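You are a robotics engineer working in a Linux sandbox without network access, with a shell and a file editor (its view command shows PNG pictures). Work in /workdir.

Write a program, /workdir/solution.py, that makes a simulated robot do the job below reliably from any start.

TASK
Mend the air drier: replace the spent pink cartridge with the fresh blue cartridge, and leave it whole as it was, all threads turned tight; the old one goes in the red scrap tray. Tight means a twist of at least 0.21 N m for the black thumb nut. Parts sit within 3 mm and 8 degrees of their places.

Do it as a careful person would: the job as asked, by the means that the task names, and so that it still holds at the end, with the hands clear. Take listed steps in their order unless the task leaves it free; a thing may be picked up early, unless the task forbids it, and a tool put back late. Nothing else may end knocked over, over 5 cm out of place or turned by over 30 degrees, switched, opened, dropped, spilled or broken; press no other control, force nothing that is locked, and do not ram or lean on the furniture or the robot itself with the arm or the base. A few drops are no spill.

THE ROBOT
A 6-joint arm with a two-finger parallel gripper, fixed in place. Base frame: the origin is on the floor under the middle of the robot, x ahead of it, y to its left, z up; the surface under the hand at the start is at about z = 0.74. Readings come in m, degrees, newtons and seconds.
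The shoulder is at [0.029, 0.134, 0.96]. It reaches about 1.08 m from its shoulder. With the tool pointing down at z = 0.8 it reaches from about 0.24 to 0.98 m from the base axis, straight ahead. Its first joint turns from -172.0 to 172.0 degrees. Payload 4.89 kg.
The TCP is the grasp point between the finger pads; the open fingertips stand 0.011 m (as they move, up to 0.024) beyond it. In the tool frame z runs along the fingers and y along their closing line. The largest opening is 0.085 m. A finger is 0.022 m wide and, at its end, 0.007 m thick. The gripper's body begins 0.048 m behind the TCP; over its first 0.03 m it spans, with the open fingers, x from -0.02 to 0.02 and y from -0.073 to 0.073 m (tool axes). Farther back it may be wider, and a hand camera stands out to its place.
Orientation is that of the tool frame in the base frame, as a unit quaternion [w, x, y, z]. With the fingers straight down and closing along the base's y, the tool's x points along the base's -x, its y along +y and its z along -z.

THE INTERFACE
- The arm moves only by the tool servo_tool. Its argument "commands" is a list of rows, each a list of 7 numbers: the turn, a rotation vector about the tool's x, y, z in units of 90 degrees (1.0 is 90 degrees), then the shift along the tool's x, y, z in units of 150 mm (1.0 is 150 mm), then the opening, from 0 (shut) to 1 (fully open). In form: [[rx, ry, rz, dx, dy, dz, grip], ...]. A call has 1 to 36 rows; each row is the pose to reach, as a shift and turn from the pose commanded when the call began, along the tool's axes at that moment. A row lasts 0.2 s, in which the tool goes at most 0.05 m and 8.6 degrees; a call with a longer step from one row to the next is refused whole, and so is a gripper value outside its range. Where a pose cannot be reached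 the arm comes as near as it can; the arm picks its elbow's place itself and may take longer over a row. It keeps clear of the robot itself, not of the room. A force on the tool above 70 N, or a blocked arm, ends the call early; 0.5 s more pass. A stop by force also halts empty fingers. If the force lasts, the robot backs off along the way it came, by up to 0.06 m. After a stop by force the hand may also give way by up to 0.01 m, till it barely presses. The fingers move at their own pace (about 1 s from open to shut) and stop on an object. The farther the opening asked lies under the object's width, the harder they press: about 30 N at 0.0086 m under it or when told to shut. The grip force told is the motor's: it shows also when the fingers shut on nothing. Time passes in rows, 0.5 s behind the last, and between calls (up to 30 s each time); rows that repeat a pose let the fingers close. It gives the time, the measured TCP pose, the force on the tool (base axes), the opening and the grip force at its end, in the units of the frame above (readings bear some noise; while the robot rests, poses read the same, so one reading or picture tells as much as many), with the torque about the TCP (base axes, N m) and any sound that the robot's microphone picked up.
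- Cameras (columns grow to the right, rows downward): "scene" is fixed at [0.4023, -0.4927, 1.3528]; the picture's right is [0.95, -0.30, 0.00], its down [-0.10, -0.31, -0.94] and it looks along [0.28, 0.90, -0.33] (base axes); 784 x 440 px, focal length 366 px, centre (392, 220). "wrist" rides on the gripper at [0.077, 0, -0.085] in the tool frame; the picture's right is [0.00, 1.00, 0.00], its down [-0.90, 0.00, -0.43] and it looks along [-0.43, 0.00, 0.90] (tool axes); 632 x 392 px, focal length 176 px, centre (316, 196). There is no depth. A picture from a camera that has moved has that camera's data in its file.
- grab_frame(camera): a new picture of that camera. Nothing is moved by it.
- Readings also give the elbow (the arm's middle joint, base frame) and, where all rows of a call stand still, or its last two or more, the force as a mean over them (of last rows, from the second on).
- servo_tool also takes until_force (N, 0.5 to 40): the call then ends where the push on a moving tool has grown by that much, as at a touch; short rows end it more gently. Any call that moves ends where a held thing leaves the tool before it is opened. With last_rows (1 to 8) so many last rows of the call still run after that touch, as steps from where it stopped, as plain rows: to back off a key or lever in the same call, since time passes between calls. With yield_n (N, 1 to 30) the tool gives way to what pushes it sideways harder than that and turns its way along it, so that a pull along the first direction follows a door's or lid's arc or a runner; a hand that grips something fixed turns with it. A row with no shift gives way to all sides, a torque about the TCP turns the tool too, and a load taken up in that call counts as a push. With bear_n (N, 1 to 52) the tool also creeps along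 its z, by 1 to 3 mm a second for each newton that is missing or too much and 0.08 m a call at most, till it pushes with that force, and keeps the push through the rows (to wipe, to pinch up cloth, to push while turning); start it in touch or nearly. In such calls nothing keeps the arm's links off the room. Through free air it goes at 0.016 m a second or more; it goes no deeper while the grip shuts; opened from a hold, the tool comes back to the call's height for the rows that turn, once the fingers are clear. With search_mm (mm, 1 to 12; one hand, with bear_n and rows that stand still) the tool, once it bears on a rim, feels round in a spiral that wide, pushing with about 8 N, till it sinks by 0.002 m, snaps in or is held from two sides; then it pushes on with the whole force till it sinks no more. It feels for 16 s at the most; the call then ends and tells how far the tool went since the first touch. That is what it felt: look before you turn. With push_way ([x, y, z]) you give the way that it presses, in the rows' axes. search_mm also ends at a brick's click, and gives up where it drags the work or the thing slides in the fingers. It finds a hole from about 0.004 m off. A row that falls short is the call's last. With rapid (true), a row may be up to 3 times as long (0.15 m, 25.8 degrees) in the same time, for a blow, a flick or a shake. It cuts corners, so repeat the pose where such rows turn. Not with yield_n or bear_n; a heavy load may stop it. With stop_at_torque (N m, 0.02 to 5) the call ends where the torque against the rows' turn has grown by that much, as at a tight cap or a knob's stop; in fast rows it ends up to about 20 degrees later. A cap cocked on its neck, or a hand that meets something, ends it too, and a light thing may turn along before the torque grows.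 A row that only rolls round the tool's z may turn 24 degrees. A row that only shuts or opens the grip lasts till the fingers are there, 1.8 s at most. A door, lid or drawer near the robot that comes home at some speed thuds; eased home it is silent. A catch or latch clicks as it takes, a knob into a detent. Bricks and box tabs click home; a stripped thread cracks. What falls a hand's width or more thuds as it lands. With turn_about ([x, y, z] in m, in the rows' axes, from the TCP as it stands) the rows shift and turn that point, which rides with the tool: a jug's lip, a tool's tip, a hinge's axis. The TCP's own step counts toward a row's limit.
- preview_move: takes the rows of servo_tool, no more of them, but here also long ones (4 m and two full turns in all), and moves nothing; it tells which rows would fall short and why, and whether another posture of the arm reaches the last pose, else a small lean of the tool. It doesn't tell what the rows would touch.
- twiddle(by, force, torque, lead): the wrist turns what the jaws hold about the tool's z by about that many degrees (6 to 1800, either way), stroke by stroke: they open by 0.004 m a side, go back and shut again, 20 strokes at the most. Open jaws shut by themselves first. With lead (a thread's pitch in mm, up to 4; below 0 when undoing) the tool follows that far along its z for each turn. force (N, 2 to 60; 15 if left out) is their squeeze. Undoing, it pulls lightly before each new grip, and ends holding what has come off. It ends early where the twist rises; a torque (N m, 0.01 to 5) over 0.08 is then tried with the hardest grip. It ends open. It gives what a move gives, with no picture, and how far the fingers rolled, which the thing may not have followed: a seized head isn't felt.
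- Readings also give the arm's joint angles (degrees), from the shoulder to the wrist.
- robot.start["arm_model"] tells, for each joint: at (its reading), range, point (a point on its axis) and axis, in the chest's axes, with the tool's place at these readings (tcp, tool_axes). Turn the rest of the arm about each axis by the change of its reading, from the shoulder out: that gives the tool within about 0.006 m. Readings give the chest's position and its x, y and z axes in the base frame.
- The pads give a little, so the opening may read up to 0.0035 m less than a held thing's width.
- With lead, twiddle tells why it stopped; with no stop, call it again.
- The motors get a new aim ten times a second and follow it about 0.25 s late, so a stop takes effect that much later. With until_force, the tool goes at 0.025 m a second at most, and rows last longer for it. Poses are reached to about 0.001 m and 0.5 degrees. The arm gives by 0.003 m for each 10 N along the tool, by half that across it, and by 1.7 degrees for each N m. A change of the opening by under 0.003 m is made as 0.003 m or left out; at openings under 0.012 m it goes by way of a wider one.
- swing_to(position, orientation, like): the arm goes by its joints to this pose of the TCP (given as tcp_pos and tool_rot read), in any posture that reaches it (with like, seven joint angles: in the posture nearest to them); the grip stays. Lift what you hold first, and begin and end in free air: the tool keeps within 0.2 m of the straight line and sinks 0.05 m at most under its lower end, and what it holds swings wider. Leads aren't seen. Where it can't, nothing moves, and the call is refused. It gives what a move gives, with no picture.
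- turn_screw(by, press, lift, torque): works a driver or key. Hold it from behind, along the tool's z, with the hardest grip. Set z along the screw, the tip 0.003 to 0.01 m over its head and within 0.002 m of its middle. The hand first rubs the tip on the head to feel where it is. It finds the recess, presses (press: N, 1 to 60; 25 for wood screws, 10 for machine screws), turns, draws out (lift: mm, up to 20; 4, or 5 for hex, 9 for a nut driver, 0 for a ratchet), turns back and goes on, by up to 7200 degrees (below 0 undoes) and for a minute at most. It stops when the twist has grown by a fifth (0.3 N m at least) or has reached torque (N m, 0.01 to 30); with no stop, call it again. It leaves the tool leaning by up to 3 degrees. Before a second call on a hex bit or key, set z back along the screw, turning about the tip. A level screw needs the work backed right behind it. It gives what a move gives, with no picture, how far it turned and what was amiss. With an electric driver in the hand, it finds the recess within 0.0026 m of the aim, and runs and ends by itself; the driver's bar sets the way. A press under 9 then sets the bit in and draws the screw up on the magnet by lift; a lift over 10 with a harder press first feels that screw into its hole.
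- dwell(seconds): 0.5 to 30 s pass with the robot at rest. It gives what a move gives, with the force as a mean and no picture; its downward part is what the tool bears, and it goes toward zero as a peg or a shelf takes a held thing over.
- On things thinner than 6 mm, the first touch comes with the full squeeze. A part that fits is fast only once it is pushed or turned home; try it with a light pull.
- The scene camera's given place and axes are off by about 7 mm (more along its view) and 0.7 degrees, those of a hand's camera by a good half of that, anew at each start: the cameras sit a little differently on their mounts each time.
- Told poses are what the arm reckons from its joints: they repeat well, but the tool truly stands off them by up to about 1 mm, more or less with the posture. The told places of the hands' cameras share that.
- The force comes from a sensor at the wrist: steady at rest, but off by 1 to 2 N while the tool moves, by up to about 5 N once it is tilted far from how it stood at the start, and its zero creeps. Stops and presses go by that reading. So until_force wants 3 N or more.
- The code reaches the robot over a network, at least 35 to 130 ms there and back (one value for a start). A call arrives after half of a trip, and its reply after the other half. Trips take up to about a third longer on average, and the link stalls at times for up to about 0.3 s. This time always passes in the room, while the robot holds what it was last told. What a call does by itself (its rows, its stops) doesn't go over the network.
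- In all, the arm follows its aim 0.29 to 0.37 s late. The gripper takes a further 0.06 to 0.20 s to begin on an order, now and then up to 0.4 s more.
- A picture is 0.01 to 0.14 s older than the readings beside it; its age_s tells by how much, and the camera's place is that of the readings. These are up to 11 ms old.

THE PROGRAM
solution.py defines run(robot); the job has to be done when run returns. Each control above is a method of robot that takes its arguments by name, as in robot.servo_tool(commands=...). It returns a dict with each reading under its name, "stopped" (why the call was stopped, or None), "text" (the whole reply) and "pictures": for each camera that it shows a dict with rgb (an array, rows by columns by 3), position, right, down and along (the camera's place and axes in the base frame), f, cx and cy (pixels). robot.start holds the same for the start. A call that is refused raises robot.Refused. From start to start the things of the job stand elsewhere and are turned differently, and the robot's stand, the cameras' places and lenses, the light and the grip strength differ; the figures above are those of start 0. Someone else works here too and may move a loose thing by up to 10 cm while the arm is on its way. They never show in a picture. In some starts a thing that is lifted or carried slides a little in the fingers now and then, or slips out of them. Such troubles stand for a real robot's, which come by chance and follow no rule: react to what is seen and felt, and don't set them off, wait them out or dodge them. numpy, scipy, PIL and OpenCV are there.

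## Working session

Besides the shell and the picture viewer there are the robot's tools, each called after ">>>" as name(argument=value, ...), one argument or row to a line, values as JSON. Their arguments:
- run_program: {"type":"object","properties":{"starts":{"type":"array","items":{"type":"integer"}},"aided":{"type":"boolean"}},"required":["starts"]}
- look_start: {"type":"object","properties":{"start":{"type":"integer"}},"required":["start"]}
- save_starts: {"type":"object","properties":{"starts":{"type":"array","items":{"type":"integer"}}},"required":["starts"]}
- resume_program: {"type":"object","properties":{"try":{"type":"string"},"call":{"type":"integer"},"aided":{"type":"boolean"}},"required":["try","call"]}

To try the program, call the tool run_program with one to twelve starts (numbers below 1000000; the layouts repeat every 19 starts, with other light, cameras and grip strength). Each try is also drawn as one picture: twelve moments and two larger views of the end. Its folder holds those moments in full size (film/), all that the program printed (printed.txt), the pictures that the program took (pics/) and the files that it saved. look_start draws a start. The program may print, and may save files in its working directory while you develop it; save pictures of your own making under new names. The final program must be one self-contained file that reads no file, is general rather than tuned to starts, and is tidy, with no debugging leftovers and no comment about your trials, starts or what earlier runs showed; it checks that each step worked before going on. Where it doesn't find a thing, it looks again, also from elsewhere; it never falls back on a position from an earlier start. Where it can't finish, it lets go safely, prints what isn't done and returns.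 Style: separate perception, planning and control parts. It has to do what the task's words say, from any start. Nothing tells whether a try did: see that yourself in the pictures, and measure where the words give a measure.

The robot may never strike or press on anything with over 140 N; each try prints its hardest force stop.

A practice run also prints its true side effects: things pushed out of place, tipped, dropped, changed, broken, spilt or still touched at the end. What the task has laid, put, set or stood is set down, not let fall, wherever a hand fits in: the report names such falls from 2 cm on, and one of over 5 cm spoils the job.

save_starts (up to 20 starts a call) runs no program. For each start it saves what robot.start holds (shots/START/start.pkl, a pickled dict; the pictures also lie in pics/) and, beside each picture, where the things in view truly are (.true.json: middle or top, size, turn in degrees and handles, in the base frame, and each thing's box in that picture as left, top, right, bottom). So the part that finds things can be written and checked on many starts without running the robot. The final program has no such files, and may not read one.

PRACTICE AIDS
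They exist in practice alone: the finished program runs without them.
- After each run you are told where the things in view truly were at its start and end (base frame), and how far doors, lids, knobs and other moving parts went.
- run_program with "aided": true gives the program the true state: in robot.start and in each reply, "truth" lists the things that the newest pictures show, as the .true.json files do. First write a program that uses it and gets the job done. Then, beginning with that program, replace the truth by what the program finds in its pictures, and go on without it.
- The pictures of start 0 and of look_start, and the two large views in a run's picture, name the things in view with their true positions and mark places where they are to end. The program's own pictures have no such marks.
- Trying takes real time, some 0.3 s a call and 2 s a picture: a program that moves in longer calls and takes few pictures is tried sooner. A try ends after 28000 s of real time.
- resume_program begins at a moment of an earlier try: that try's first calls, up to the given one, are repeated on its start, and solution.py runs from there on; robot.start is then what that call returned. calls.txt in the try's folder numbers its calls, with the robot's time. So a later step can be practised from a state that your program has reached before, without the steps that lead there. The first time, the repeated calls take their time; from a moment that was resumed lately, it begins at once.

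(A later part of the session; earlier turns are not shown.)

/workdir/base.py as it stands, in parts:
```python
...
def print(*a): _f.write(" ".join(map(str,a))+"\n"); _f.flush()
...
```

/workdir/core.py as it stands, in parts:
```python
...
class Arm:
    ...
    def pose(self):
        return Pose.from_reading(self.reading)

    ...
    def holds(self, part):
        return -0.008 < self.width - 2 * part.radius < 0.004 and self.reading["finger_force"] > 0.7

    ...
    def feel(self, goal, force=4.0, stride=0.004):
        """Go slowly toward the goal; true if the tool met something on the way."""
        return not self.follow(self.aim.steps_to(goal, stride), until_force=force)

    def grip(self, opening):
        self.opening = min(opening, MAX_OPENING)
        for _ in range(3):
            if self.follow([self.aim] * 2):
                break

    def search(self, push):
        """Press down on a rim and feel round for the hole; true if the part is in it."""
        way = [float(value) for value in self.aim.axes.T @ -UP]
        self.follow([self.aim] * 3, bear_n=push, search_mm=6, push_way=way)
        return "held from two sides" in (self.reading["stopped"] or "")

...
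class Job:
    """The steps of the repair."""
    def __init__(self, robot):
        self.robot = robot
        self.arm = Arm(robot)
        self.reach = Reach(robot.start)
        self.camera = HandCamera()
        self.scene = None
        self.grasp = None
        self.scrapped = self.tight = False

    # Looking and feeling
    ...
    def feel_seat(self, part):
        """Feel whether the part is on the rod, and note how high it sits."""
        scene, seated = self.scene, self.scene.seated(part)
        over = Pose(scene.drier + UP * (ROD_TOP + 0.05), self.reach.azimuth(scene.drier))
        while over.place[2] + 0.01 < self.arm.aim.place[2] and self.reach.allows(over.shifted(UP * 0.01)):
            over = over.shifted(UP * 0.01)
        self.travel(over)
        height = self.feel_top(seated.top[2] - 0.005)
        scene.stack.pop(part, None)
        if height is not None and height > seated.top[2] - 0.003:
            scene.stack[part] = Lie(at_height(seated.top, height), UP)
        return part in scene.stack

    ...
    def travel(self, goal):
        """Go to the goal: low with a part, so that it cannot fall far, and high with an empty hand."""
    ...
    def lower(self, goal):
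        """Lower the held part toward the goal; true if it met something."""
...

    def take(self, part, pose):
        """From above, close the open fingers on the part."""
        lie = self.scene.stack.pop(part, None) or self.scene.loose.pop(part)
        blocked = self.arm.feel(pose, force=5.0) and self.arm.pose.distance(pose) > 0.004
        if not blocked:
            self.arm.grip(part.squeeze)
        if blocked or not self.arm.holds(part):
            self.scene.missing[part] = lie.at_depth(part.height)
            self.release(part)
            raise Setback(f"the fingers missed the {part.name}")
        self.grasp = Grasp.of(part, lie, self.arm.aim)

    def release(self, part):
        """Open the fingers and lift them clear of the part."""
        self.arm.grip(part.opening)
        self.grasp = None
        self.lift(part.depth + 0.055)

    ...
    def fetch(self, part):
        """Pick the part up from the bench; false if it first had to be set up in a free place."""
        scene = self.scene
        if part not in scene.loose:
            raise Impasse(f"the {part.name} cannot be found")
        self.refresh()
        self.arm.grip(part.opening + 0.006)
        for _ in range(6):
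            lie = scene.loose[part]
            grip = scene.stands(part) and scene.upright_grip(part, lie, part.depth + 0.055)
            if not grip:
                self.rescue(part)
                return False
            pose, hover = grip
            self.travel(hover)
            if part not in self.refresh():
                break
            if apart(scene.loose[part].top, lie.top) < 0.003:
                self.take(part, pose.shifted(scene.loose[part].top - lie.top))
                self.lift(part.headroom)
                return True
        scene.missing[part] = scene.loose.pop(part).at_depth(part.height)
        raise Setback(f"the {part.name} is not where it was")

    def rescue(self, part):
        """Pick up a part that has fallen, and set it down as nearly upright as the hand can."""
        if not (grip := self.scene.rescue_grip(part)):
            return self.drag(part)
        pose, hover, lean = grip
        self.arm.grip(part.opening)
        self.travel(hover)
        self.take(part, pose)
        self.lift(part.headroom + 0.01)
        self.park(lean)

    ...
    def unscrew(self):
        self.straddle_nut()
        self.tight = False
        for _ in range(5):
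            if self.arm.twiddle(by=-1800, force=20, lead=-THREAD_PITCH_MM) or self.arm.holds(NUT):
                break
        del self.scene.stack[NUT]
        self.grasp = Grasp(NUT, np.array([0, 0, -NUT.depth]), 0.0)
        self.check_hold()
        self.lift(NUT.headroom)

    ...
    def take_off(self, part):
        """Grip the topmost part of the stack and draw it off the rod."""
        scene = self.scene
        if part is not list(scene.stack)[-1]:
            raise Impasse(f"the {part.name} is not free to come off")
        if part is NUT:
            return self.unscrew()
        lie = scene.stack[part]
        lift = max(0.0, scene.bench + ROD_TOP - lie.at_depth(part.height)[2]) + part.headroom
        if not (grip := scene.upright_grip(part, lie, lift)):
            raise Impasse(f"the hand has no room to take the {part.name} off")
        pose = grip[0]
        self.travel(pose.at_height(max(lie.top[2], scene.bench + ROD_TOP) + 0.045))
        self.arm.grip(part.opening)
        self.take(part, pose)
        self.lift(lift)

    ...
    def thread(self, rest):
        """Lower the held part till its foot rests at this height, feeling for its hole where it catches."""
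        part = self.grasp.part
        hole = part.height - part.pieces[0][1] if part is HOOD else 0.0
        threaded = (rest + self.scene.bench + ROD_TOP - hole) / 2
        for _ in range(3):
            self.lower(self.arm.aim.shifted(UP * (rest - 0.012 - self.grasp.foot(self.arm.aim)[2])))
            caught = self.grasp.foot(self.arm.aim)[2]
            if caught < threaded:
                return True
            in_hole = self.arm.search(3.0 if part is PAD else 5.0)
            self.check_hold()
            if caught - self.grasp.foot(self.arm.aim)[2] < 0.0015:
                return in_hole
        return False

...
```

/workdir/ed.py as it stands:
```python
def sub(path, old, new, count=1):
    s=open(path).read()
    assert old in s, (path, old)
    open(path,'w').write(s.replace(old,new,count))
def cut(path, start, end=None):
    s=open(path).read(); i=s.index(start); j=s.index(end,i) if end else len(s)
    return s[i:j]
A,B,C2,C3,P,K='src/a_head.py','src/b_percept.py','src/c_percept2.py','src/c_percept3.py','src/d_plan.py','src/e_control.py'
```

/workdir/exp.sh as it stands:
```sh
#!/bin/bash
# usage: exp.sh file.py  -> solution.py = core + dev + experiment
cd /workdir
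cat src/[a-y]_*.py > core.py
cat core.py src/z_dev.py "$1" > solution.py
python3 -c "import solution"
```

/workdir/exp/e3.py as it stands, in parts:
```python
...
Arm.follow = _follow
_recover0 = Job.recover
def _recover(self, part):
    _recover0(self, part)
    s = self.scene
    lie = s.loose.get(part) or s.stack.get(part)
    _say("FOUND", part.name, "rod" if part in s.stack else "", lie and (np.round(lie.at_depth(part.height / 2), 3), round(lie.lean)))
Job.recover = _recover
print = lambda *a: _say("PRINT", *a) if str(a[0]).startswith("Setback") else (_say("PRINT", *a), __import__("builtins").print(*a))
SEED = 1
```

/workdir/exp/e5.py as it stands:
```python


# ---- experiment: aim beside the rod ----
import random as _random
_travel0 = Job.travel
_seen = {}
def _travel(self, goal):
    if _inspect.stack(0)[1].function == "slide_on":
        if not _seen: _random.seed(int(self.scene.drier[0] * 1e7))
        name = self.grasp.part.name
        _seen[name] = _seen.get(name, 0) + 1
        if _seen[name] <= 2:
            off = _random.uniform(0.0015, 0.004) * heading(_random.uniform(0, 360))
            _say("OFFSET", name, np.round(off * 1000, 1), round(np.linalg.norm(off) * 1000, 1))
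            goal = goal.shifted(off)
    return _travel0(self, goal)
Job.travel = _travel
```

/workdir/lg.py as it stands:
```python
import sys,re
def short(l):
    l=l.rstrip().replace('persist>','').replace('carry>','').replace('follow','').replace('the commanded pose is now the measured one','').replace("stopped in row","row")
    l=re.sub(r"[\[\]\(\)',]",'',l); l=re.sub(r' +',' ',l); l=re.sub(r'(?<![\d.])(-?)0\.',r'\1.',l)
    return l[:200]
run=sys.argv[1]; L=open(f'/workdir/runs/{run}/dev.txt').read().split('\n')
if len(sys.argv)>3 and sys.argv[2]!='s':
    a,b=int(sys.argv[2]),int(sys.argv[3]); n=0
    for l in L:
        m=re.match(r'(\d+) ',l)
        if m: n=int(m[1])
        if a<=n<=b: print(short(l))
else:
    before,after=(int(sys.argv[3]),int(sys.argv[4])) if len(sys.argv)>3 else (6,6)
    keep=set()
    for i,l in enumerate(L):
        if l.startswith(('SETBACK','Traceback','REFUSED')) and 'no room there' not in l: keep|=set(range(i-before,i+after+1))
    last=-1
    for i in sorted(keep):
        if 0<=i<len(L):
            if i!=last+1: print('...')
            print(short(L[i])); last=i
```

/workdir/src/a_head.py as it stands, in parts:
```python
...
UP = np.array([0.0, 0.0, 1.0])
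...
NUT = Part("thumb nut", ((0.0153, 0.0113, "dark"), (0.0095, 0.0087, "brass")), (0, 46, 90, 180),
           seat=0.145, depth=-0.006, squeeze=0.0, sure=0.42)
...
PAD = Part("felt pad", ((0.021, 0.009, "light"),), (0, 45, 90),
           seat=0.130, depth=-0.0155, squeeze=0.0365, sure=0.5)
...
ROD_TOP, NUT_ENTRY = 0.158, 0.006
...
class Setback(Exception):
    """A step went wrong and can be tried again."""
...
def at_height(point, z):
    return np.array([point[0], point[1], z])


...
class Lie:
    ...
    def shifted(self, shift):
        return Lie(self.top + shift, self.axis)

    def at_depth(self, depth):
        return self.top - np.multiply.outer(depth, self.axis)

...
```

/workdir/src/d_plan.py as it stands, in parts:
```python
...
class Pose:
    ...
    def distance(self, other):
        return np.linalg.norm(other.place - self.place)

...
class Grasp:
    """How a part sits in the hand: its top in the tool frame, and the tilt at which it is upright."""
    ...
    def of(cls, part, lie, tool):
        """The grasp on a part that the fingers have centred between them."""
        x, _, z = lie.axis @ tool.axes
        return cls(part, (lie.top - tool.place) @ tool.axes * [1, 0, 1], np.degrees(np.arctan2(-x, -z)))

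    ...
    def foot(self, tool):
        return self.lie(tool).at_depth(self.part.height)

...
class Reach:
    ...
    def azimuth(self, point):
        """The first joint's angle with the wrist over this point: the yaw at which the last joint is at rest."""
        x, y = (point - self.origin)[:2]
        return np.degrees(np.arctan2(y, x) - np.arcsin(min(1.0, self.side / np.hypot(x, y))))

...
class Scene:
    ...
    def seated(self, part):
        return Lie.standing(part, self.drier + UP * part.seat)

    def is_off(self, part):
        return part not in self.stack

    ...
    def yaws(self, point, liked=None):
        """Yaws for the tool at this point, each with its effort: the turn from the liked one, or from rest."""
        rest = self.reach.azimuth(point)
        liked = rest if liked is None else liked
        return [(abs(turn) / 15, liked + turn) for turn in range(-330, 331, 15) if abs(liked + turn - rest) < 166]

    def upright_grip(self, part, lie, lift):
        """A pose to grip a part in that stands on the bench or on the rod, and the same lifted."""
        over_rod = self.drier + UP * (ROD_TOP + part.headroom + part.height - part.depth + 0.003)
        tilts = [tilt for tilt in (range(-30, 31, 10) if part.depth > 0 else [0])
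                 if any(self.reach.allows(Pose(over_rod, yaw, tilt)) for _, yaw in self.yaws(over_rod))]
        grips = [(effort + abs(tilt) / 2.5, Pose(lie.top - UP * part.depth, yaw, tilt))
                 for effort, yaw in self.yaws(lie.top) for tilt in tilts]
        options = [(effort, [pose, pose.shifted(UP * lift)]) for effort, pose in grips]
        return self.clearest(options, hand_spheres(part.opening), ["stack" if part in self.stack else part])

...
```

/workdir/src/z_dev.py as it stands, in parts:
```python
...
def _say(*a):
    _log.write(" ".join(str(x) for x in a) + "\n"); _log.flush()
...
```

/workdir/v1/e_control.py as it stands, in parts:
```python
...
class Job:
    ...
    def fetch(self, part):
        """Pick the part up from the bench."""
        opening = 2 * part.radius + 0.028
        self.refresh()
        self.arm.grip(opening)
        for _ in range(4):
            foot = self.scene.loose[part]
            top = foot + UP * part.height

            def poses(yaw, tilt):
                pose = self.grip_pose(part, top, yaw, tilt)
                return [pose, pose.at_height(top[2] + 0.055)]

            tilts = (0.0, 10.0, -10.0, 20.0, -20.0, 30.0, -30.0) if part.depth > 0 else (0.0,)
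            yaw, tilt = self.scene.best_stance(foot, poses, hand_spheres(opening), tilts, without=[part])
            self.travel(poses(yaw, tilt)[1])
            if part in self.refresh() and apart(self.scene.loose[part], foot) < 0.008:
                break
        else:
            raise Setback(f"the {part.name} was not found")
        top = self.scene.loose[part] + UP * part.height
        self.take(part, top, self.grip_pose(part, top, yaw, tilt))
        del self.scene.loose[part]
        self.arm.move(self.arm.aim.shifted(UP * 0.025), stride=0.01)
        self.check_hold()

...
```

```bash
cd /workdir && cat > offs.py <<'E'
import sys
from subprocess import check_output
import re
for run in sys.argv[1:]:
    L=check_output(['python3','lg.py',run,'0','999']).decode().split('\n'); k=0
    print(run)
    for l in L:
        if l.startswith('OFFSET'): k=14; print(l)
        elif k>0:
            k-=1
            if re.search(r'thread|T |FOUND|SETB',l):
                l=re.sub(r't=\S+ \S*?(lower|search)\S* \S+ \S+ (\S+) .*? F (\S+ \S+ \S+) w (\S+) \S+',r'\1 \2 F \3 w \4',l); print('  ',l[:170])
            if 'FOUND' in l: k=0
E
python3 offs.py 019_start0 019_start1 019_start6 019_start11
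```

```text
019_start0
OFFSET fresh cartridge .4 -3.8 . 3.8
    T blue .669 .406 .975 0
   73 lower .9729 F .1 1.1 .4 w .0418 row 11: TOUCH
    T blue .668 .406 .94 0
   74 search .898 F -.25 1.09 .45 w .0418 the tool went since the first touch: -.0001 .0031 -.0749
    T blue .668 .41 .865 1
   75 lower .8611 F -.8 1.5 -1.0 w .0418 row 12: TOUCH
    T blue .668 .41 .828 1
    T blue .668 .411 .828 0
OFFSET felt pad .8 2.9 . 3.0
    T pad .668 .412 .922 0
   93 lower .9206 F -.8 .8 .3 w .0381 row 8: TOUCH
    T pad .668 .412 .904 11
   94 search .8927 F .13 -.67 2.54 w .0369 the tool went since the first touch: .0 .0022 -.0257
    T pad .674 .402 .89 90
   95 t=413.1 thread>check_hold>release>grip> .6689 .4145 .8908 16.4 -.1 -.1 F -.33 1.0 1.49 w .0639 .1
    T pad .673 .403 .891 90
   SETBACK the felt pad has left the fingers
019_start1
OFFSET fresh cartridge -3.5 1.8 . 3.9
    T blue .793 -.216 .975 0
    T blue .793 -.216 .976 0
   73 lower .9737 F -.2 .3 .5 w .0416 row 11: TOUCH
    T blue .793 -.216 .94 0
   74 search .899 F -.27 .26 1.15 w .0416 the tool went since the first touch: .0041 -.0009 -.0745
    T blue .798 -.217 .865 0
   75 lower .8739 F .3 -.2 -1.3 w .0416 row 9: TOUCH
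    T blue .797 -.217 .841 0
    T blue .798 -.217 .828 0
OFFSET felt pad 1.8 2.7 . 3.2
    T pad .799 -.215 .922 1
   91 lower .9222 F -.3 .5 -.3 w .0372 row 8: TOUCH
    T pad .8 -.215 .905 1
   92 search .9157 F -.4 .11 3.05 w .0376 the tool went since the first touch: .0018 -.0011 -.0043
    T pad .801 -.216 .902 6
   93 lower .9141 F -.3 -.1 .0 w .0372 row 2: TOUCH
    T pad .801 -.216 .902 13
   94 search .9033 F -.72 .16 1.99 w .0372 the tool went since the first touch: -.0009 -.0019 -.0092 | row 3: it sank and bears again or is held 
    T pad .801 -.219 .898 40
   95 lower .9004 F -.8 .3 -.1 w .0372 row 3: TOUCH
    T pad .801 -.219 .901 53
OFFSET felt pad 2.2 .2 . 2.3
    T pad .8 -.217 .922 180
    T pad .8 -.217 .923 180
   247 lower .9196 F -.4 .2 .1 w .0376 row 9: TOUCH
    T pad .8 -.217 .903 167
   248 search .8929 F -.74 .3 2.6 w .0376 the tool went since the first touch: -.0009 -.0007 -.0248
    T pad .797 -.218 .781 0 pad .798 -.218 .878 170
   249 lower .893 F -.2 .5 1.4 w .0376 row 2: TOUCH
    T pad .798 -.218 .878 171
    T pad .797 -.218 .874 180
OFFSET hood -3.7 .3 . 3.7
    T hood .795 -.218 .989 0
   265 lower .8935 F -.3 .7 -.4 w .056
    T hood .795 -.217 .848 0
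   266 lower .891 F .9 .4 -.4 w .056 row 3: TOUCH
    T hood .795 -.217 .845 0
   267 search .8744 F 1.01 .18 2.06 w .056 the tool went since the first touch: .0018 .0004 -.016 | row 3: it sank and bears again or is held fr
    T hood .797 -.217 .829 0
   268 lower .8744 F -.5 .4 .4 w .056 row 3: TOUCH
OFFSET thumb nut 3.2 -.6 . 3.2
    T nut .8 -.219 .929 0
   284 lower .9243 F -.9 .1 .2 w .0312 row 8: TOUCH
    T nut .8 -.218 .908 0
   285 search .9192 F -1.26 1.21 4.55 w .0312 the tool went since the first touch: -.0017 .0005 -.0049 | row 3: it sank and bears again or is h
    T nut .798 -.218 .902 0
   286 lower .9192 F .1 .4 .6 w .0312 row 3: TOUCH
019_start6
OFFSET fresh cartridge -2.3 3.1 . 3.9
    T blue .724 -.215 .975 0
    T blue .725 -.215 .975 0
   74 lower .9723 F .3 -.1 1.2 w .0412 row 11: TOUCH
    T blue .725 -.215 .94 0
   75 search .8965 F .04 -.33 .68 w .0412 the tool went since the first touch: .0023 -.002 -.0757
    T blue .727 -.217 .864 0
   76 lower .8597 F -.5 -.8 .4 w .0412 row 12: TOUCH
    T blue .726 -.217 .827 0
    T blue .726 -.218 .828 0
OFFSET felt pad -3.9 -.8 . 4.0
    T pad .723 -.219 .923 0
   92 lower .9218 F -.1 -.4 .2 w .0372 row 8: TOUCH
    T pad .724 -.219 .905 13
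   93 search .91 F -.04 .95 2.55 w .0372 the tool went since the first touch: -.0001 .0015 -.0081 | row 3: it sank and bears again or is held from 
    T pad .725 -.218 .899 30
   94 lower .9072 F -.2 .0 .3 w .0372 row 3: TOUCH
    T pad .725 -.218 .9 34
    T pad .726 -.218 .896 31
OFFSET hood .9 1.9 . 2.1
    T hood .728 -.216 .989 0
   120 lower .8929 F -.2 -.3 -.2 w .0556
    T hood .728 -.216 .847 0
   121 lower .8897 F -.2 -.3 -.5 w .0556 row 3: TOUCH
    T hood .728 -.217 .844 0
   122 search .8743 F -1.05 -.59 2.25 w .0556 the tool went since the first touch: -.0001 -.0003 -.0154 | row 3: it sank and bears again or is h
    T hood .728 -.217 .829 0
   123 lower .8743 F -.4 .0 1.2 w .0556 row 3: TOUCH
OFFSET thumb nut 1.6 -.5 . 1.7
    T nut .728 -.218 .929 0
   139 lower .9218 F -.4 .4 .7 w .0312 row 8: TOUCH
    T nut .727 -.218 .905 0
   140 search .9192 F -.97 .46 4.75 w .0312 the tool went since the first touch: -.0005 -.0004 .0001 | row 3: it sank and bears again or is held
    T nut .727 -.218 .903 1
   141 lower .9192 F -.2 .4 .3 w .0312 row 2: TOUCH
    T nut .727 -.218 .902 0
019_start11
OFFSET fresh cartridge -2. -1.2 . 2.3
    T blue .83 -.255 .975 0
   74 lower .9709 F .4 .4 -.9 w .0412 row 12: TOUCH
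    T blue .831 -.254 .938 0
   75 search .8941 F .0 .55 -.73 w .0412 the tool went since the first touch: .0011 -.0003 -.0762
    T blue .833 -.254 .861 0
   76 lower .8601 F -.2 .6 -.1 w .0412 row 11: TOUCH
    T blue .833 -.254 .828 0
OFFSET felt pad -2.5 -2.8 . 3.8
    T pad .831 -.256 .922 0
   92 lower .9215 F -.4 .0 .0 w .0372 row 7: TOUCH
    T pad .831 -.256 .904 2
   93 search .9173 F .06 1.13 2.3 w .0372 the tool went since the first touch: .0009 .0017 -.003 | row 3: the held thing left the tool; 
    T pad .832 -.254 .901 2
   94 lower .9165 F .3 .7 -.5 w .0372 row 3: TOUCH
    T pad .833 -.254 .9 3
   95 search .8925 F .13 2.28 1.11 w .0376 the tool went since the first touch: .0 .0004 -.0077 | row 3: it sank and bears again or is held from t
    T pad .833 -.253 .877 6
   96 lower .8925 F -.2 .5 .7 w .0376 row 3: TOUCH
    T pad .833 -.254 .874 0
OFFSET hood -1.8 3.3 . 3.8
    T hood .832 -.251 .99 0
   112 lower .892 F .1 .7 -.9 w .0557
    T hood .832 -.251 .848 0
   113 lower .8883 F .0 -.1 -.8 w .0557 row 4: TOUCH
    T hood .832 -.251 .845 0
   114 search .8721 F .07 -.58 1.67 w .0557 the tool went since the first touch: .0003 -.0006 -.0158 | row 3: it sank and bears again or is held f
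    T hood .832 -.252 .829 0
   115 lower .8721 F -.2 .4 .2 w .0557 row 3: TOUCH
OFFSET thumb nut -2.6 .3 . 2.6
    T nut .83 -.254 .929 1
   131 lower .9231 F .4 .7 -.1 w .0315 row 8: TOUCH
    T nut .831 -.254 .907 0
   132 search .9184 F 1.14 1.22 4.33 w .0315 the tool went since the first touch: .0018 .0005 -.005 | row 3: it sank and bears again or is held 
    T nut .833 -.253 .902 0
   133 lower .9184 F .2 .5 .9 w .0315 row 3: TOUCH
```

```bash
cd /workdir && python3 - <<'E'
from ed import *
old=cut(K,"        hole = part.height - part.pieces","            in_hole = self.arm.search")
new='''        for _ in range(4):
            self.lower(self.arm.aim.shifted(UP * (rest - 0.012 - self.grasp.foot(self.arm.aim)[2])))
            caught = self.grasp.foot(self.arm.aim)[2]
            if caught < rest + (NUT_ENTRY / 2 if part is NUT else 0.008):
                return True
'''
sub(K,old,new)
sub(K,'''        lie = scene.stack[part]
        lift = max''','''        lie = scene.seated(PAD) if part is PAD else scene.stack[part]
        lift = max''')
sub(K,'''        if not (grip := scene.upright_grip(part, lie, lift)):''','''        if not (grip := scene.upright_grip(part, lie, lift, self.grip_turn)):''')
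sub(K,"scene.upright_grip(part, lie, part.depth + 0.055)","scene.upright_grip(part, lie, part.depth + 0.055, self.grip_turn)")
sub(K,'''        self.travel(pose.at_height(max(lie.top[2], scene.bench + ROD_TOP) + 0.045))''','''        self.travel(pose.at_height(max(scene.stack[part].top[2], scene.bench + ROD_TOP) + 0.045))''')
old=cut(K,"    def take(self, part, pose):","    def release")
new='''    def take(self, part, pose, lie):
        """From above, close the open fingers on the part; after a miss the next grip comes from another side."""
        blocked = self.arm.feel(pose, force=5.0) and self.arm.pose.distance(pose) > 0.004
        self.scene.forget(part)
        if not blocked:
            self.arm.grip(part.squeeze)
        if blocked or not self.arm.holds(part):
            self.grip_turn = (self.grip_turn + 120) % 180 - 60
            self.scene.missing[part] = lie.at_depth(part.height)
            self.release(part)
            raise Setback(f"the fingers missed the {part.name}")
        self.grip_turn = 0
        self.grasp = Grasp.of(part, lie, self.arm.aim)

'''
sub(K,old,new)
sub(K,"self.take(part, pose.shifted(scene.loose[part].top - lie.top))","self.take(part, pose.shifted(scene.loose[part].top - lie.top), scene.loose[part])")
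sub(K,'''        self.take(part, pose)
        self.lift(part.headroom + 0.01)''','''        self.take(part, pose, self.scene.loose[part])
        self.lift(part.headroom + 0.01)''')
sub(K,'''        self.take(part, pose)
        self.lift(lift)''','''        self.take(part, pose, lie)
        self.lift(lift)''')
sub(K,"        self.grasp = None\n        self.scrapped","        self.grasp = None\n        self.grip_turn = 0\n        self.scrapped")
sub(K,"        scene.stack.pop(part, None)\n        if height","        scene.forget(part)\n        if height")
sub(K,"        del self.scene.stack[NUT]\n","        self.scene.forget(NUT)\n")
sub(P,'''    def is_off(self''','''    def forget(self, part):
        self.stack.pop(part, None)
        self.loose.pop(part, None)

    def is_off(self''')
sub(P,'''    def upright_grip(self, part, lie, lift):
        """A pose to grip a part in that stands on the bench or on the rod, and the same lifted."""''','''    def upright_grip(self, part, lie, lift, turn):
        """A pose to grip a standing part in, turned about so far from the wrist's rest, and the same lifted."""''')
sub(P,"for effort, yaw in self.yaws(lie.top) for tilt in tilts]","for effort, yaw in self.yaws(lie.top, self.reach.azimuth(lie.top) + turn) for tilt in tilts]")
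E
python3 -c "
t=0
for i in range(5): t=(t+120)%180-60; print(t)"
sed -i 's/^SEED = 1/SEED = 2/' exp/e3.py; python3 - <<'E'
s=open('/workdir/exp/e5.py').read()
s=s.replace("if _seen[name] <= 2:","if _seen[name] <= 3 and name == 'felt pad':").replace("uniform(0.0015, 0.004)","uniform(0.002, 0.005)")
s+='''
_recover0 = Job.recover
def _recover(self, part):
    _recover0(self, part)
    s = self.scene
    lie = s.loose.get(part) or s.stack.get(part)
    _say("FOUND", part.name, "rod" if part in s.stack else "", lie and (np.round(lie.at_depth(part.height / 2), 3), round(lie.lean)))
Job.recover = _recover
print = lambda *a: _say("PRINT", *a) if str(a[0]).startswith("Setback") else (_say("PRINT", *a), __import__("builtins").print(*a))
'''
open('/workdir/exp/e5.py','w').write(s)
E
cd /workdir; ./exp.sh exp/e5.py
```

```text
60
-60
0
60
-60
```

>>> run_program(
  starts=[0,1,6,17],
  aided=true,
)

```text
start 0: the program ran to its end; ended at 663 s after 146 calls; force stops 0; side effects: none; picture: runs/020_start0/film.png
truly, at the start (base frame, m): red bowl seal middle [0.668, 0.41, 0.77], turned -90.0 degrees; fresh blue cartridge middle [0.562, 0.534, 0.782], turned 79.0 degrees; clear drier hood middle [0.668, 0.41, 0.828], turned -90.0 degrees; black thumb nut middle [0.668, 0.41, 0.895], turned -90.0 degrees; spent pink cartridge middle [0.668, 0.41, 0.828], turned -90.0 degrees; drier scrap top [0.688, 0.12, 0.744], turned -87.0 degrees
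truly, at the end (base frame, m): red bowl seal middle [0.668, 0.41, 0.77], turned -90.0 degrees; fresh blue cartridge middle [0.668, 0.41, 0.828], turned 79.0 degrees; clear drier hood middle [0.669, 0.41, 0.828], turned -90.0 degrees; black thumb nut middle [0.668, 0.41, 0.895], turned -9.0 degrees; spent pink cartridge middle [0.688, 0.122, 0.786], turned -90.0 degrees; drier scrap top [0.688, 0.12, 0.744], turned -87.0 degrees; leaflet middle [0.87, 0.489, 0.873], turned -85.0 degrees; red scrap tray middle [0.688, 0.12, 0.755], turned -87.0 degrees
The drier is mended.

start 1: the program ran to its end; ended at 680 s after 144 calls; force stops 0; side effects: none; picture: runs/020_start1/film.png
truly, at the start (base frame, m): red bowl seal middle [0.798, -0.218, 0.77], turned -135.0 degrees; felt pad middle [0.798, -0.218, 0.781], turned -135.0 degrees; fresh blue cartridge middle [0.698, -0.264, 0.782], turned -25.0 degrees; felt pad middle [0.798, -0.218, 0.874], turned -135.0 degrees; clear drier hood middle [0.798, -0.218, 0.828], turned -135.0 degrees; black thumb nut middle [0.798, -0.218, 0.895], turned -135.0 degrees; spent pink cartridge middle [0.798, -0.218, 0.828], turned -135.0 degrees; drier scrap top [0.607, -0.437, 0.744], turned -132.0 degrees; red scrap tray middle [0.607, -0.437, 0.755], turned -132.0 degrees
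truly, at the end (base frame, m): red bowl seal middle [0.798, -0.218, 0.77], turned -135.0 degrees; felt pad middle [0.798, -0.218, 0.781], turned -135.0 degrees; fresh blue cartridge middle [0.797, -0.218, 0.828], turned -25.0 degrees; felt pad middle [0.798, -0.218, 0.874], turned -138.0 degrees; clear drier hood middle [0.798, -0.218, 0.828], turned -135.0 degrees; black thumb nut middle [0.798, -0.218, 0.895], turned -40.0 degrees; spent pink cartridge middle [0.606, -0.438, 0.786], turned -135.0 degrees; drier scrap top [0.607, -0.437, 0.744], turned -132.0 degrees
The drier is mended.

start 6: the program ran to its end; ended at 832 s after 210 calls; force stops 0; side effects: none; picture: runs/020_start6/film.png
truly, at the start (base frame, m): red bowl seal middle [0.727, -0.218, 0.77], turned -135.0 degrees; fresh blue cartridge middle [0.726, -0.096, 0.782], turned 125.0 degrees; clear drier hood middle [0.727, -0.218, 0.828], turned -135.0 degrees; black thumb nut middle [0.727, -0.218, 0.895], turned -135.0 degrees; spent pink cartridge middle [0.727, -0.218, 0.828], turned -135.0 degrees; drier scrap top [0.536, -0.437, 0.744], turned -132.0 degrees; red scrap tray middle [0.536, -0.437, 0.755], turned -132.0 degrees
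truly, at the end (base frame, m): red bowl seal middle [0.727, -0.218, 0.77], turned -135.0 degrees; fresh blue cartridge middle [0.726, -0.218, 0.828], turned 125.0 degrees; clear drier hood middle [0.726, -0.219, 0.828], turned -135.0 degrees; black thumb nut middle [0.727, -0.218, 0.895], turned -39.0 degrees; spent pink cartridge middle [0.535, -0.437, 0.786], turned -135.0 degrees; drier scrap top [0.536, -0.437, 0.744], turned -132.0 degrees
The drier is mended.

start 17: the program ran to its end; ended at 847 s after 268 calls; force stops 0; side effects: none; picture: runs/020_start17/film.png
truly, at the start (base frame, m): red bowl seal middle [0.768, 0.41, 0.77], turned -90.0 degrees; felt pad middle [0.768, 0.41, 0.781], turned -90.0 degrees; fresh blue cartridge middle [0.8, 0.256, 0.782], turned 73.0 degrees; clear drier hood middle [0.768, 0.41, 0.828], turned -90.0 degrees; black thumb nut middle [0.768, 0.41, 0.895], turned -90.0 degrees; spent pink cartridge middle [0.768, 0.41, 0.828], turned -90.0 degrees; drier scrap top [0.788, 0.12, 0.744], turned -87.0 degrees; red scrap tray middle [0.788, 0.12, 0.755], turned -87.0 degrees
truly, at the end (base frame, m): red bowl seal middle [0.768, 0.41, 0.77], turned -90.0 degrees; felt pad middle [0.768, 0.41, 0.781], turned -90.0 degrees; fresh blue cartridge middle [0.768, 0.411, 0.828], turned 73.0 degrees; felt pad middle [0.656, 0.266, 0.761], turned 102.0 degrees; clear drier hood middle [0.673, 0.555, 0.797], turned -90.0 degrees; black thumb nut middle [0.617, 0.411, 0.75], turned 44.0 degrees; spent pink cartridge middle [0.788, 0.122, 0.786], turned -90.0 degrees; drier scrap top [0.788, 0.12, 0.744], turned -87.0 degrees
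Stuck: the hand cannot get at the fallen felt pad.
Stuck: the drier is not ready for the hood.
Stuck: the drier is not ready for the thumb nut.
Not done: fit the felt pad; fit the hood; fit the thumb nut.
```

```bash
cd /workdir && for r in 0 1 6 17; do echo "== $r"; python3 lg.py 020_start$r 85 999 | grep -E "OFFSET|SETB|FOUND felt|T pad" | grep -v "781 0$" | cut -c1-60 | tr '\n' ';' | sed 's/ T pad//g; s/SETBACK the//g' | cut -c1-1500; echo; done
```

```text
== 0
 .717 .284 .745 0; .717 .284 .763 0;OFFSET felt pad -4.5 .6 . 4.5; .664 .411 .922 0; .664 .411 .902 9; .667 .41 .896 27; .667 .41 .898 22; .668 .41 .879 14; .668 .41 .874 0;FOUND felt pad rod array.668 .41 .875 0;

== 1
 .557 -.213 .745 0; .557 -.213 .765 0;OFFSET felt pad .9 2.4 . 2.5; .798 -.215 .923 0; .798 -.216 .904 7; .798 -.218 .782 0 blue .797 -.218 .828 0 pad .798 -.2; .798 -.218 .874 0;FOUND felt pad rod array .797 -.217 .875 0;

== 6
 .697 -.353 .745 0; .697 -.353 .764 0;OFFSET felt pad -1.5 4.7 . 4.9; .725 -.213 .922 0; .725 -.213 .904 17; .722 -.213 .898 48; .721 -.212 .898 66; .72 -.211 .891 78; .72 -.211 .893 77; .72 -.211 .891 77;FOUND felt pad rod array .727 -.218 .905 0; .608 -.088 .78 78; .609 -.089 .763 76; .624 -.103 .744 0; .624 -.102 .744 0; .624 -.102 .764 0;OFFSET felt pad -4.2 1.4 . 4.4; .723 -.217 .922 0; .723 -.217 .901 33; .724 -.217 .898 41; .724 -.217 .9 45; .725 -.217 .897 42; .725 -.217 .9 39; .725 -.217 .897 38; .726 -.217 .896 32; .726 -.217 .896 31;FOUND felt pad rod array .727 -.218 .906 0; .726 -.218 .895 25; .726 -.218 .895 24; .726 -.218 .943 24; .617 -.093 .785 24; .617 -.093 .763 24; .62 -.095 .744 0; .62 -.095 .745 0; .62 -.095 .764 0;OFFSET felt pad -2.4 1.2 . 2.7; .725 -.217 .922 0; .726 -.217 .9 14; .727 -.218 .875 0; .727 -.218 .874 0;FOUND felt pad rod array .727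 -.218 .874 0; .727 -.218 .874 0;

== 17
 .653 .265 .745 0; .653 .265 .744 0; fingers missed the felt pad;FOUND felt pad array.652 .265 .746 3; .652 .265 .744 0; .652 .265 .764 0;OFFSET felt pad 1. -4.2 . 4.3; .769 .406 .922 0; .768 .405 .905 23; .766 .404 .898 44; .766 .404 .898 75; .765 .403 .892 88; .765 .402 .894 90; .765 .402 .891 90; .765 .402 .89 90; .765 .402 .891 90;FOUND felt pad rod array.768 .41 .906 0; .761 .402 .891 90; fingers missed the felt pad; .76 .402 .89 90; .76 .402 .891 90;FOUND felt pad rod array.768 .41 .907 0; .766 .401 .891 90; .766 .401 .939 90; .651 .256 .781 90; .651 .256 .761 90; .651 .257 .761 90;FOUND felt pad array.651 .256 .761 89; .651 .257 .79 90; .653 .265 .781 89; .653 .265 .763 90; .653 .265 .761 90;FOUND felt pad array.652 .264 .764 87; .654 .264 .761 90; .653 .264 .791 90; .654 .264 .791 90; .655 .266 .779 87; .655 .266 .763 89; .656 .266 .761 90;FOUND felt pad array.654 .265 .764 87; .656 .265 .761 90; .656 .265 .791 90; .655 .266 .778 87; .656 .266 .762 90; .656 .266 .761 90; .656 .266 .761 90; .656 .266 .761 90; .656 .266 .761 90;FOUND felt pad array.971 .291 .763 81;
```

```bash
cd /workdir && python3 lg.py 020_start17 150 270 | grep -v -E "study|sweep|PRINT" | cut -c1-130 | head -90
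```

```text
FOUND felt pad array.651 .256 .761 89
159 fit>fetch>refresh>look PIC wrist
160 t=563.1 fit>fetch>grip> .6716 .2051 .9535 111.3 .1 .1 F .63 .4 -.87 w .0699 .1
161 t=564.9 fit>fetch>rescue>grip> .6716 .2051 .9535 111.3 .1 .1 F .59 .37 -.87 w .064 .1
162 t=571.9 rescue>_travel>travel> .6511 .2562 .8412 -96.3 .1 .1 F .74 .21 -.89 w .064 .0
163 t=576.3 fetch>rescue>take>feel> .6511 .2561 .7716 -96.3 .2 .1 F .3 .3 .1 w .064 .0
164 t=578.1 fetch>rescue>take>grip> .6511 .2561 .7717 -96.3 .1 .1 F .49 .3 .12 w .0366 1.8
165 t=579.9 fetch>rescue>lift> .651 .2562 .8012 -96.3 .1 .1 F .9 .4 -.9 w .0366 2.4
 T pad .651 .257 .79 90
166 fetch>rescue>park>refresh>look PIC wrist
167 t=584.5 set_down>_travel>travel> .653 .2649 .7921 11.8 1.4 .3 F .48 -.23 -.86 w .0366 1.9
 T pad .653 .265 .781 89
168 t=587.0 park>set_down>lower>feel> .6532 .2651 .7679 12.3 1.4 .3 F .0 .2 -.1 w .0366 2.0 row 9: TOUCH
 T pad .653 .265 .763 90
169 t=588.5 park>set_down>release>grip> .653 .2652 .7682 12.3 1.4 -.3 F .3 .47 -.25 w .0648 .1
 T pad .653 .265 .761 90
170 t=590.3 set_down>release>lift> .6527 .2651 .8077 12.3 1.4 -.3 F .7 -.2 -.7 w .0648 .0
171 t=591.9 _recover>recover>grip> .6527 .2651 .8078 12.3 1.4 -.3 F .65 -.17 -.7 w .0851 .0
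FOUND felt pad array.652 .264 .764 87
184 fit>fetch>refresh>look PIC wrist
185 t=628.9 fit>fetch>grip> .674 .2104 .9574 112. .2 .1 F .29 .61 -.26 w .0703 .0
186 t=630.4 fit>fetch>rescue>grip> .674 .2104 .9574 112. .2 .1 F .28 .67 -.25 w .0644 .0
187 t=634.8 rescue>_travel>travel> .6518 .2636 .8447 12.7 .2 -.3 F .68 .33 .28 w .0644 .1
188 t=639.2 fetch>rescue>take>feel> .652 .2639 .7745 12.7 .2 -.3 F .9 .7 .1 w .0644 .0
189 t=640.9 fetch>rescue>take>grip> .652 .2639 .7744 12.7 .2 -.3 F 1.01 .51 -.08 w .0374 2.7
 T pad .654 .264 .761 90
190 t=642.7 fetch>rescue>lift> .6519 .2636 .8048 12.7 -.2 -.3 F .9 -.3 .0 w .0374 2.1
 T pad .653 .264 .791 90
191 fetch>rescue>park>refresh>look PIC wrist
 T pad .654 .264 .791 90
192 t=644.6 set_down>_travel>travel> .6524 .2647 .792 12.2 3.4 .3 F .28 .64 .02 w .0374 2.9
 T pad .655 .266 .779 87
193 t=646.7 park>set_down>lower>feel> .6529 .2647 .7735 12.2 3.4 .3 F .4 -.4 -.4 w .0366 1.6 row 7: TOUCH
 T pad .655 .266 .763 89
194 t=648.5 park>set_down>release>grip> .6529 .2647 .7736 12.2 3.4 .3 F .57 -.25 -.3 w .064 .1
 T pad .656 .266 .761 90
195 t=650.3 set_down>release>lift> .6526 .2646 .8132 12.2 3.4 .3 F .7 .0 -.1 w .064 .0
196 t=651.9 _recover>recover>grip> .6526 .2659 .8131 12.2 3.4 -.3 F .63 -.17 -.31 w .0847 .1
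FOUND felt pad array.654 .265 .764 87
209 fit>fetch>refresh>look PIC wrist
210 t=689.4 fit>fetch>grip> .677 .2089 .9603 111.9 .2 .1 F .26 .28 -.62 w .0699 .0
211 t=690.8 fit>fetch>rescue>grip> .677 .2089 .9603 111.9 .2 .1 F .27 .25 -.59 w .064 .0
212 t=695.3 rescue>_travel>travel> .6544 .2646 .8439 13.2 .1 -.2 F .96 .3 -.55 w .064 .0
213 t=699.7 fetch>rescue>take>feel> .6544 .2647 .7743 13.3 .1 -.2 F .8 1.3 .0 w .064 .0
214 t=701.9 fetch>rescue>take>grip> .6544 .2647 .7743 13.3 .1 -.2 F .99 1.33 .17 w .0374 2.7 row 2: the held thing left the tool; 
 T pad .656 .265 .761 90
215 t=703.1 fetch>rescue>take>grip> .6544 .2647 .7743 13.3 .1 -.2 F 1.01 1.35 .15 w .0374 2.6
216 t=704.9 fetch>rescue>lift> .6539 .2646 .8047 13.3 .1 -.2 F .8 .2 -.4 w .0374 2.4
 T pad .656 .265 .791 90
217 fetch>rescue>park>refresh>look PIC wrist
218 t=706.7 set_down>_travel>travel> .6524 .2652 .7918 12.2 3.6 -.1 F 1.54 .23 .18 w .0374 2.7
 T pad .655 .266 .778 87
219 t=708.8 park>set_down>lower>feel> .6529 .2651 .7726 12.2 3.6 -.1 F .5 .6 -.2 w .0374 2.3 row 7: TOUCH
 T pad .656 .266 .762 90
220 t=710.4 park>set_down>release>grip> .6529 .2651 .7727 12.2 3.6 -.1 F .46 .38 .02 w .064 .1
 T pad .656 .266 .761 90
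221 t=712.3 set_down>release>lift> .652 .265 .8124 12.2 3.6 -.1 F .6 -.3 -.9 w .064 .1
222 t=713.9 _recover>recover>grip> .652 .265 .8123 12.2 3.6 -.1 F .82 .07 -.87 w .0847 .1
 T pad .656 .266 .761 90
 T pad .656 .266 .761 90
 T pad .656 .266 .761 90
FOUND felt pad array.971 .291 .763 81
266 fit>fetch>refresh>look PIC wrist
267 t=841.9 fit>fetch>grip> .9182 .2244 .9431 109.6 .1 .1 F .34 .39 -1.12 w .0699 .0
268 t=847.2 withdraw>_travel>travel> .6367 .3601 1.0996 20.7 .1 .1 F .47 .74 .01 w .0699 .1
drier .76783908 .41016825 .7404791 corr 3.87552819 .9898527 .05878364 .31070255 -.05922552 .281281 cpu 62.405862749
```

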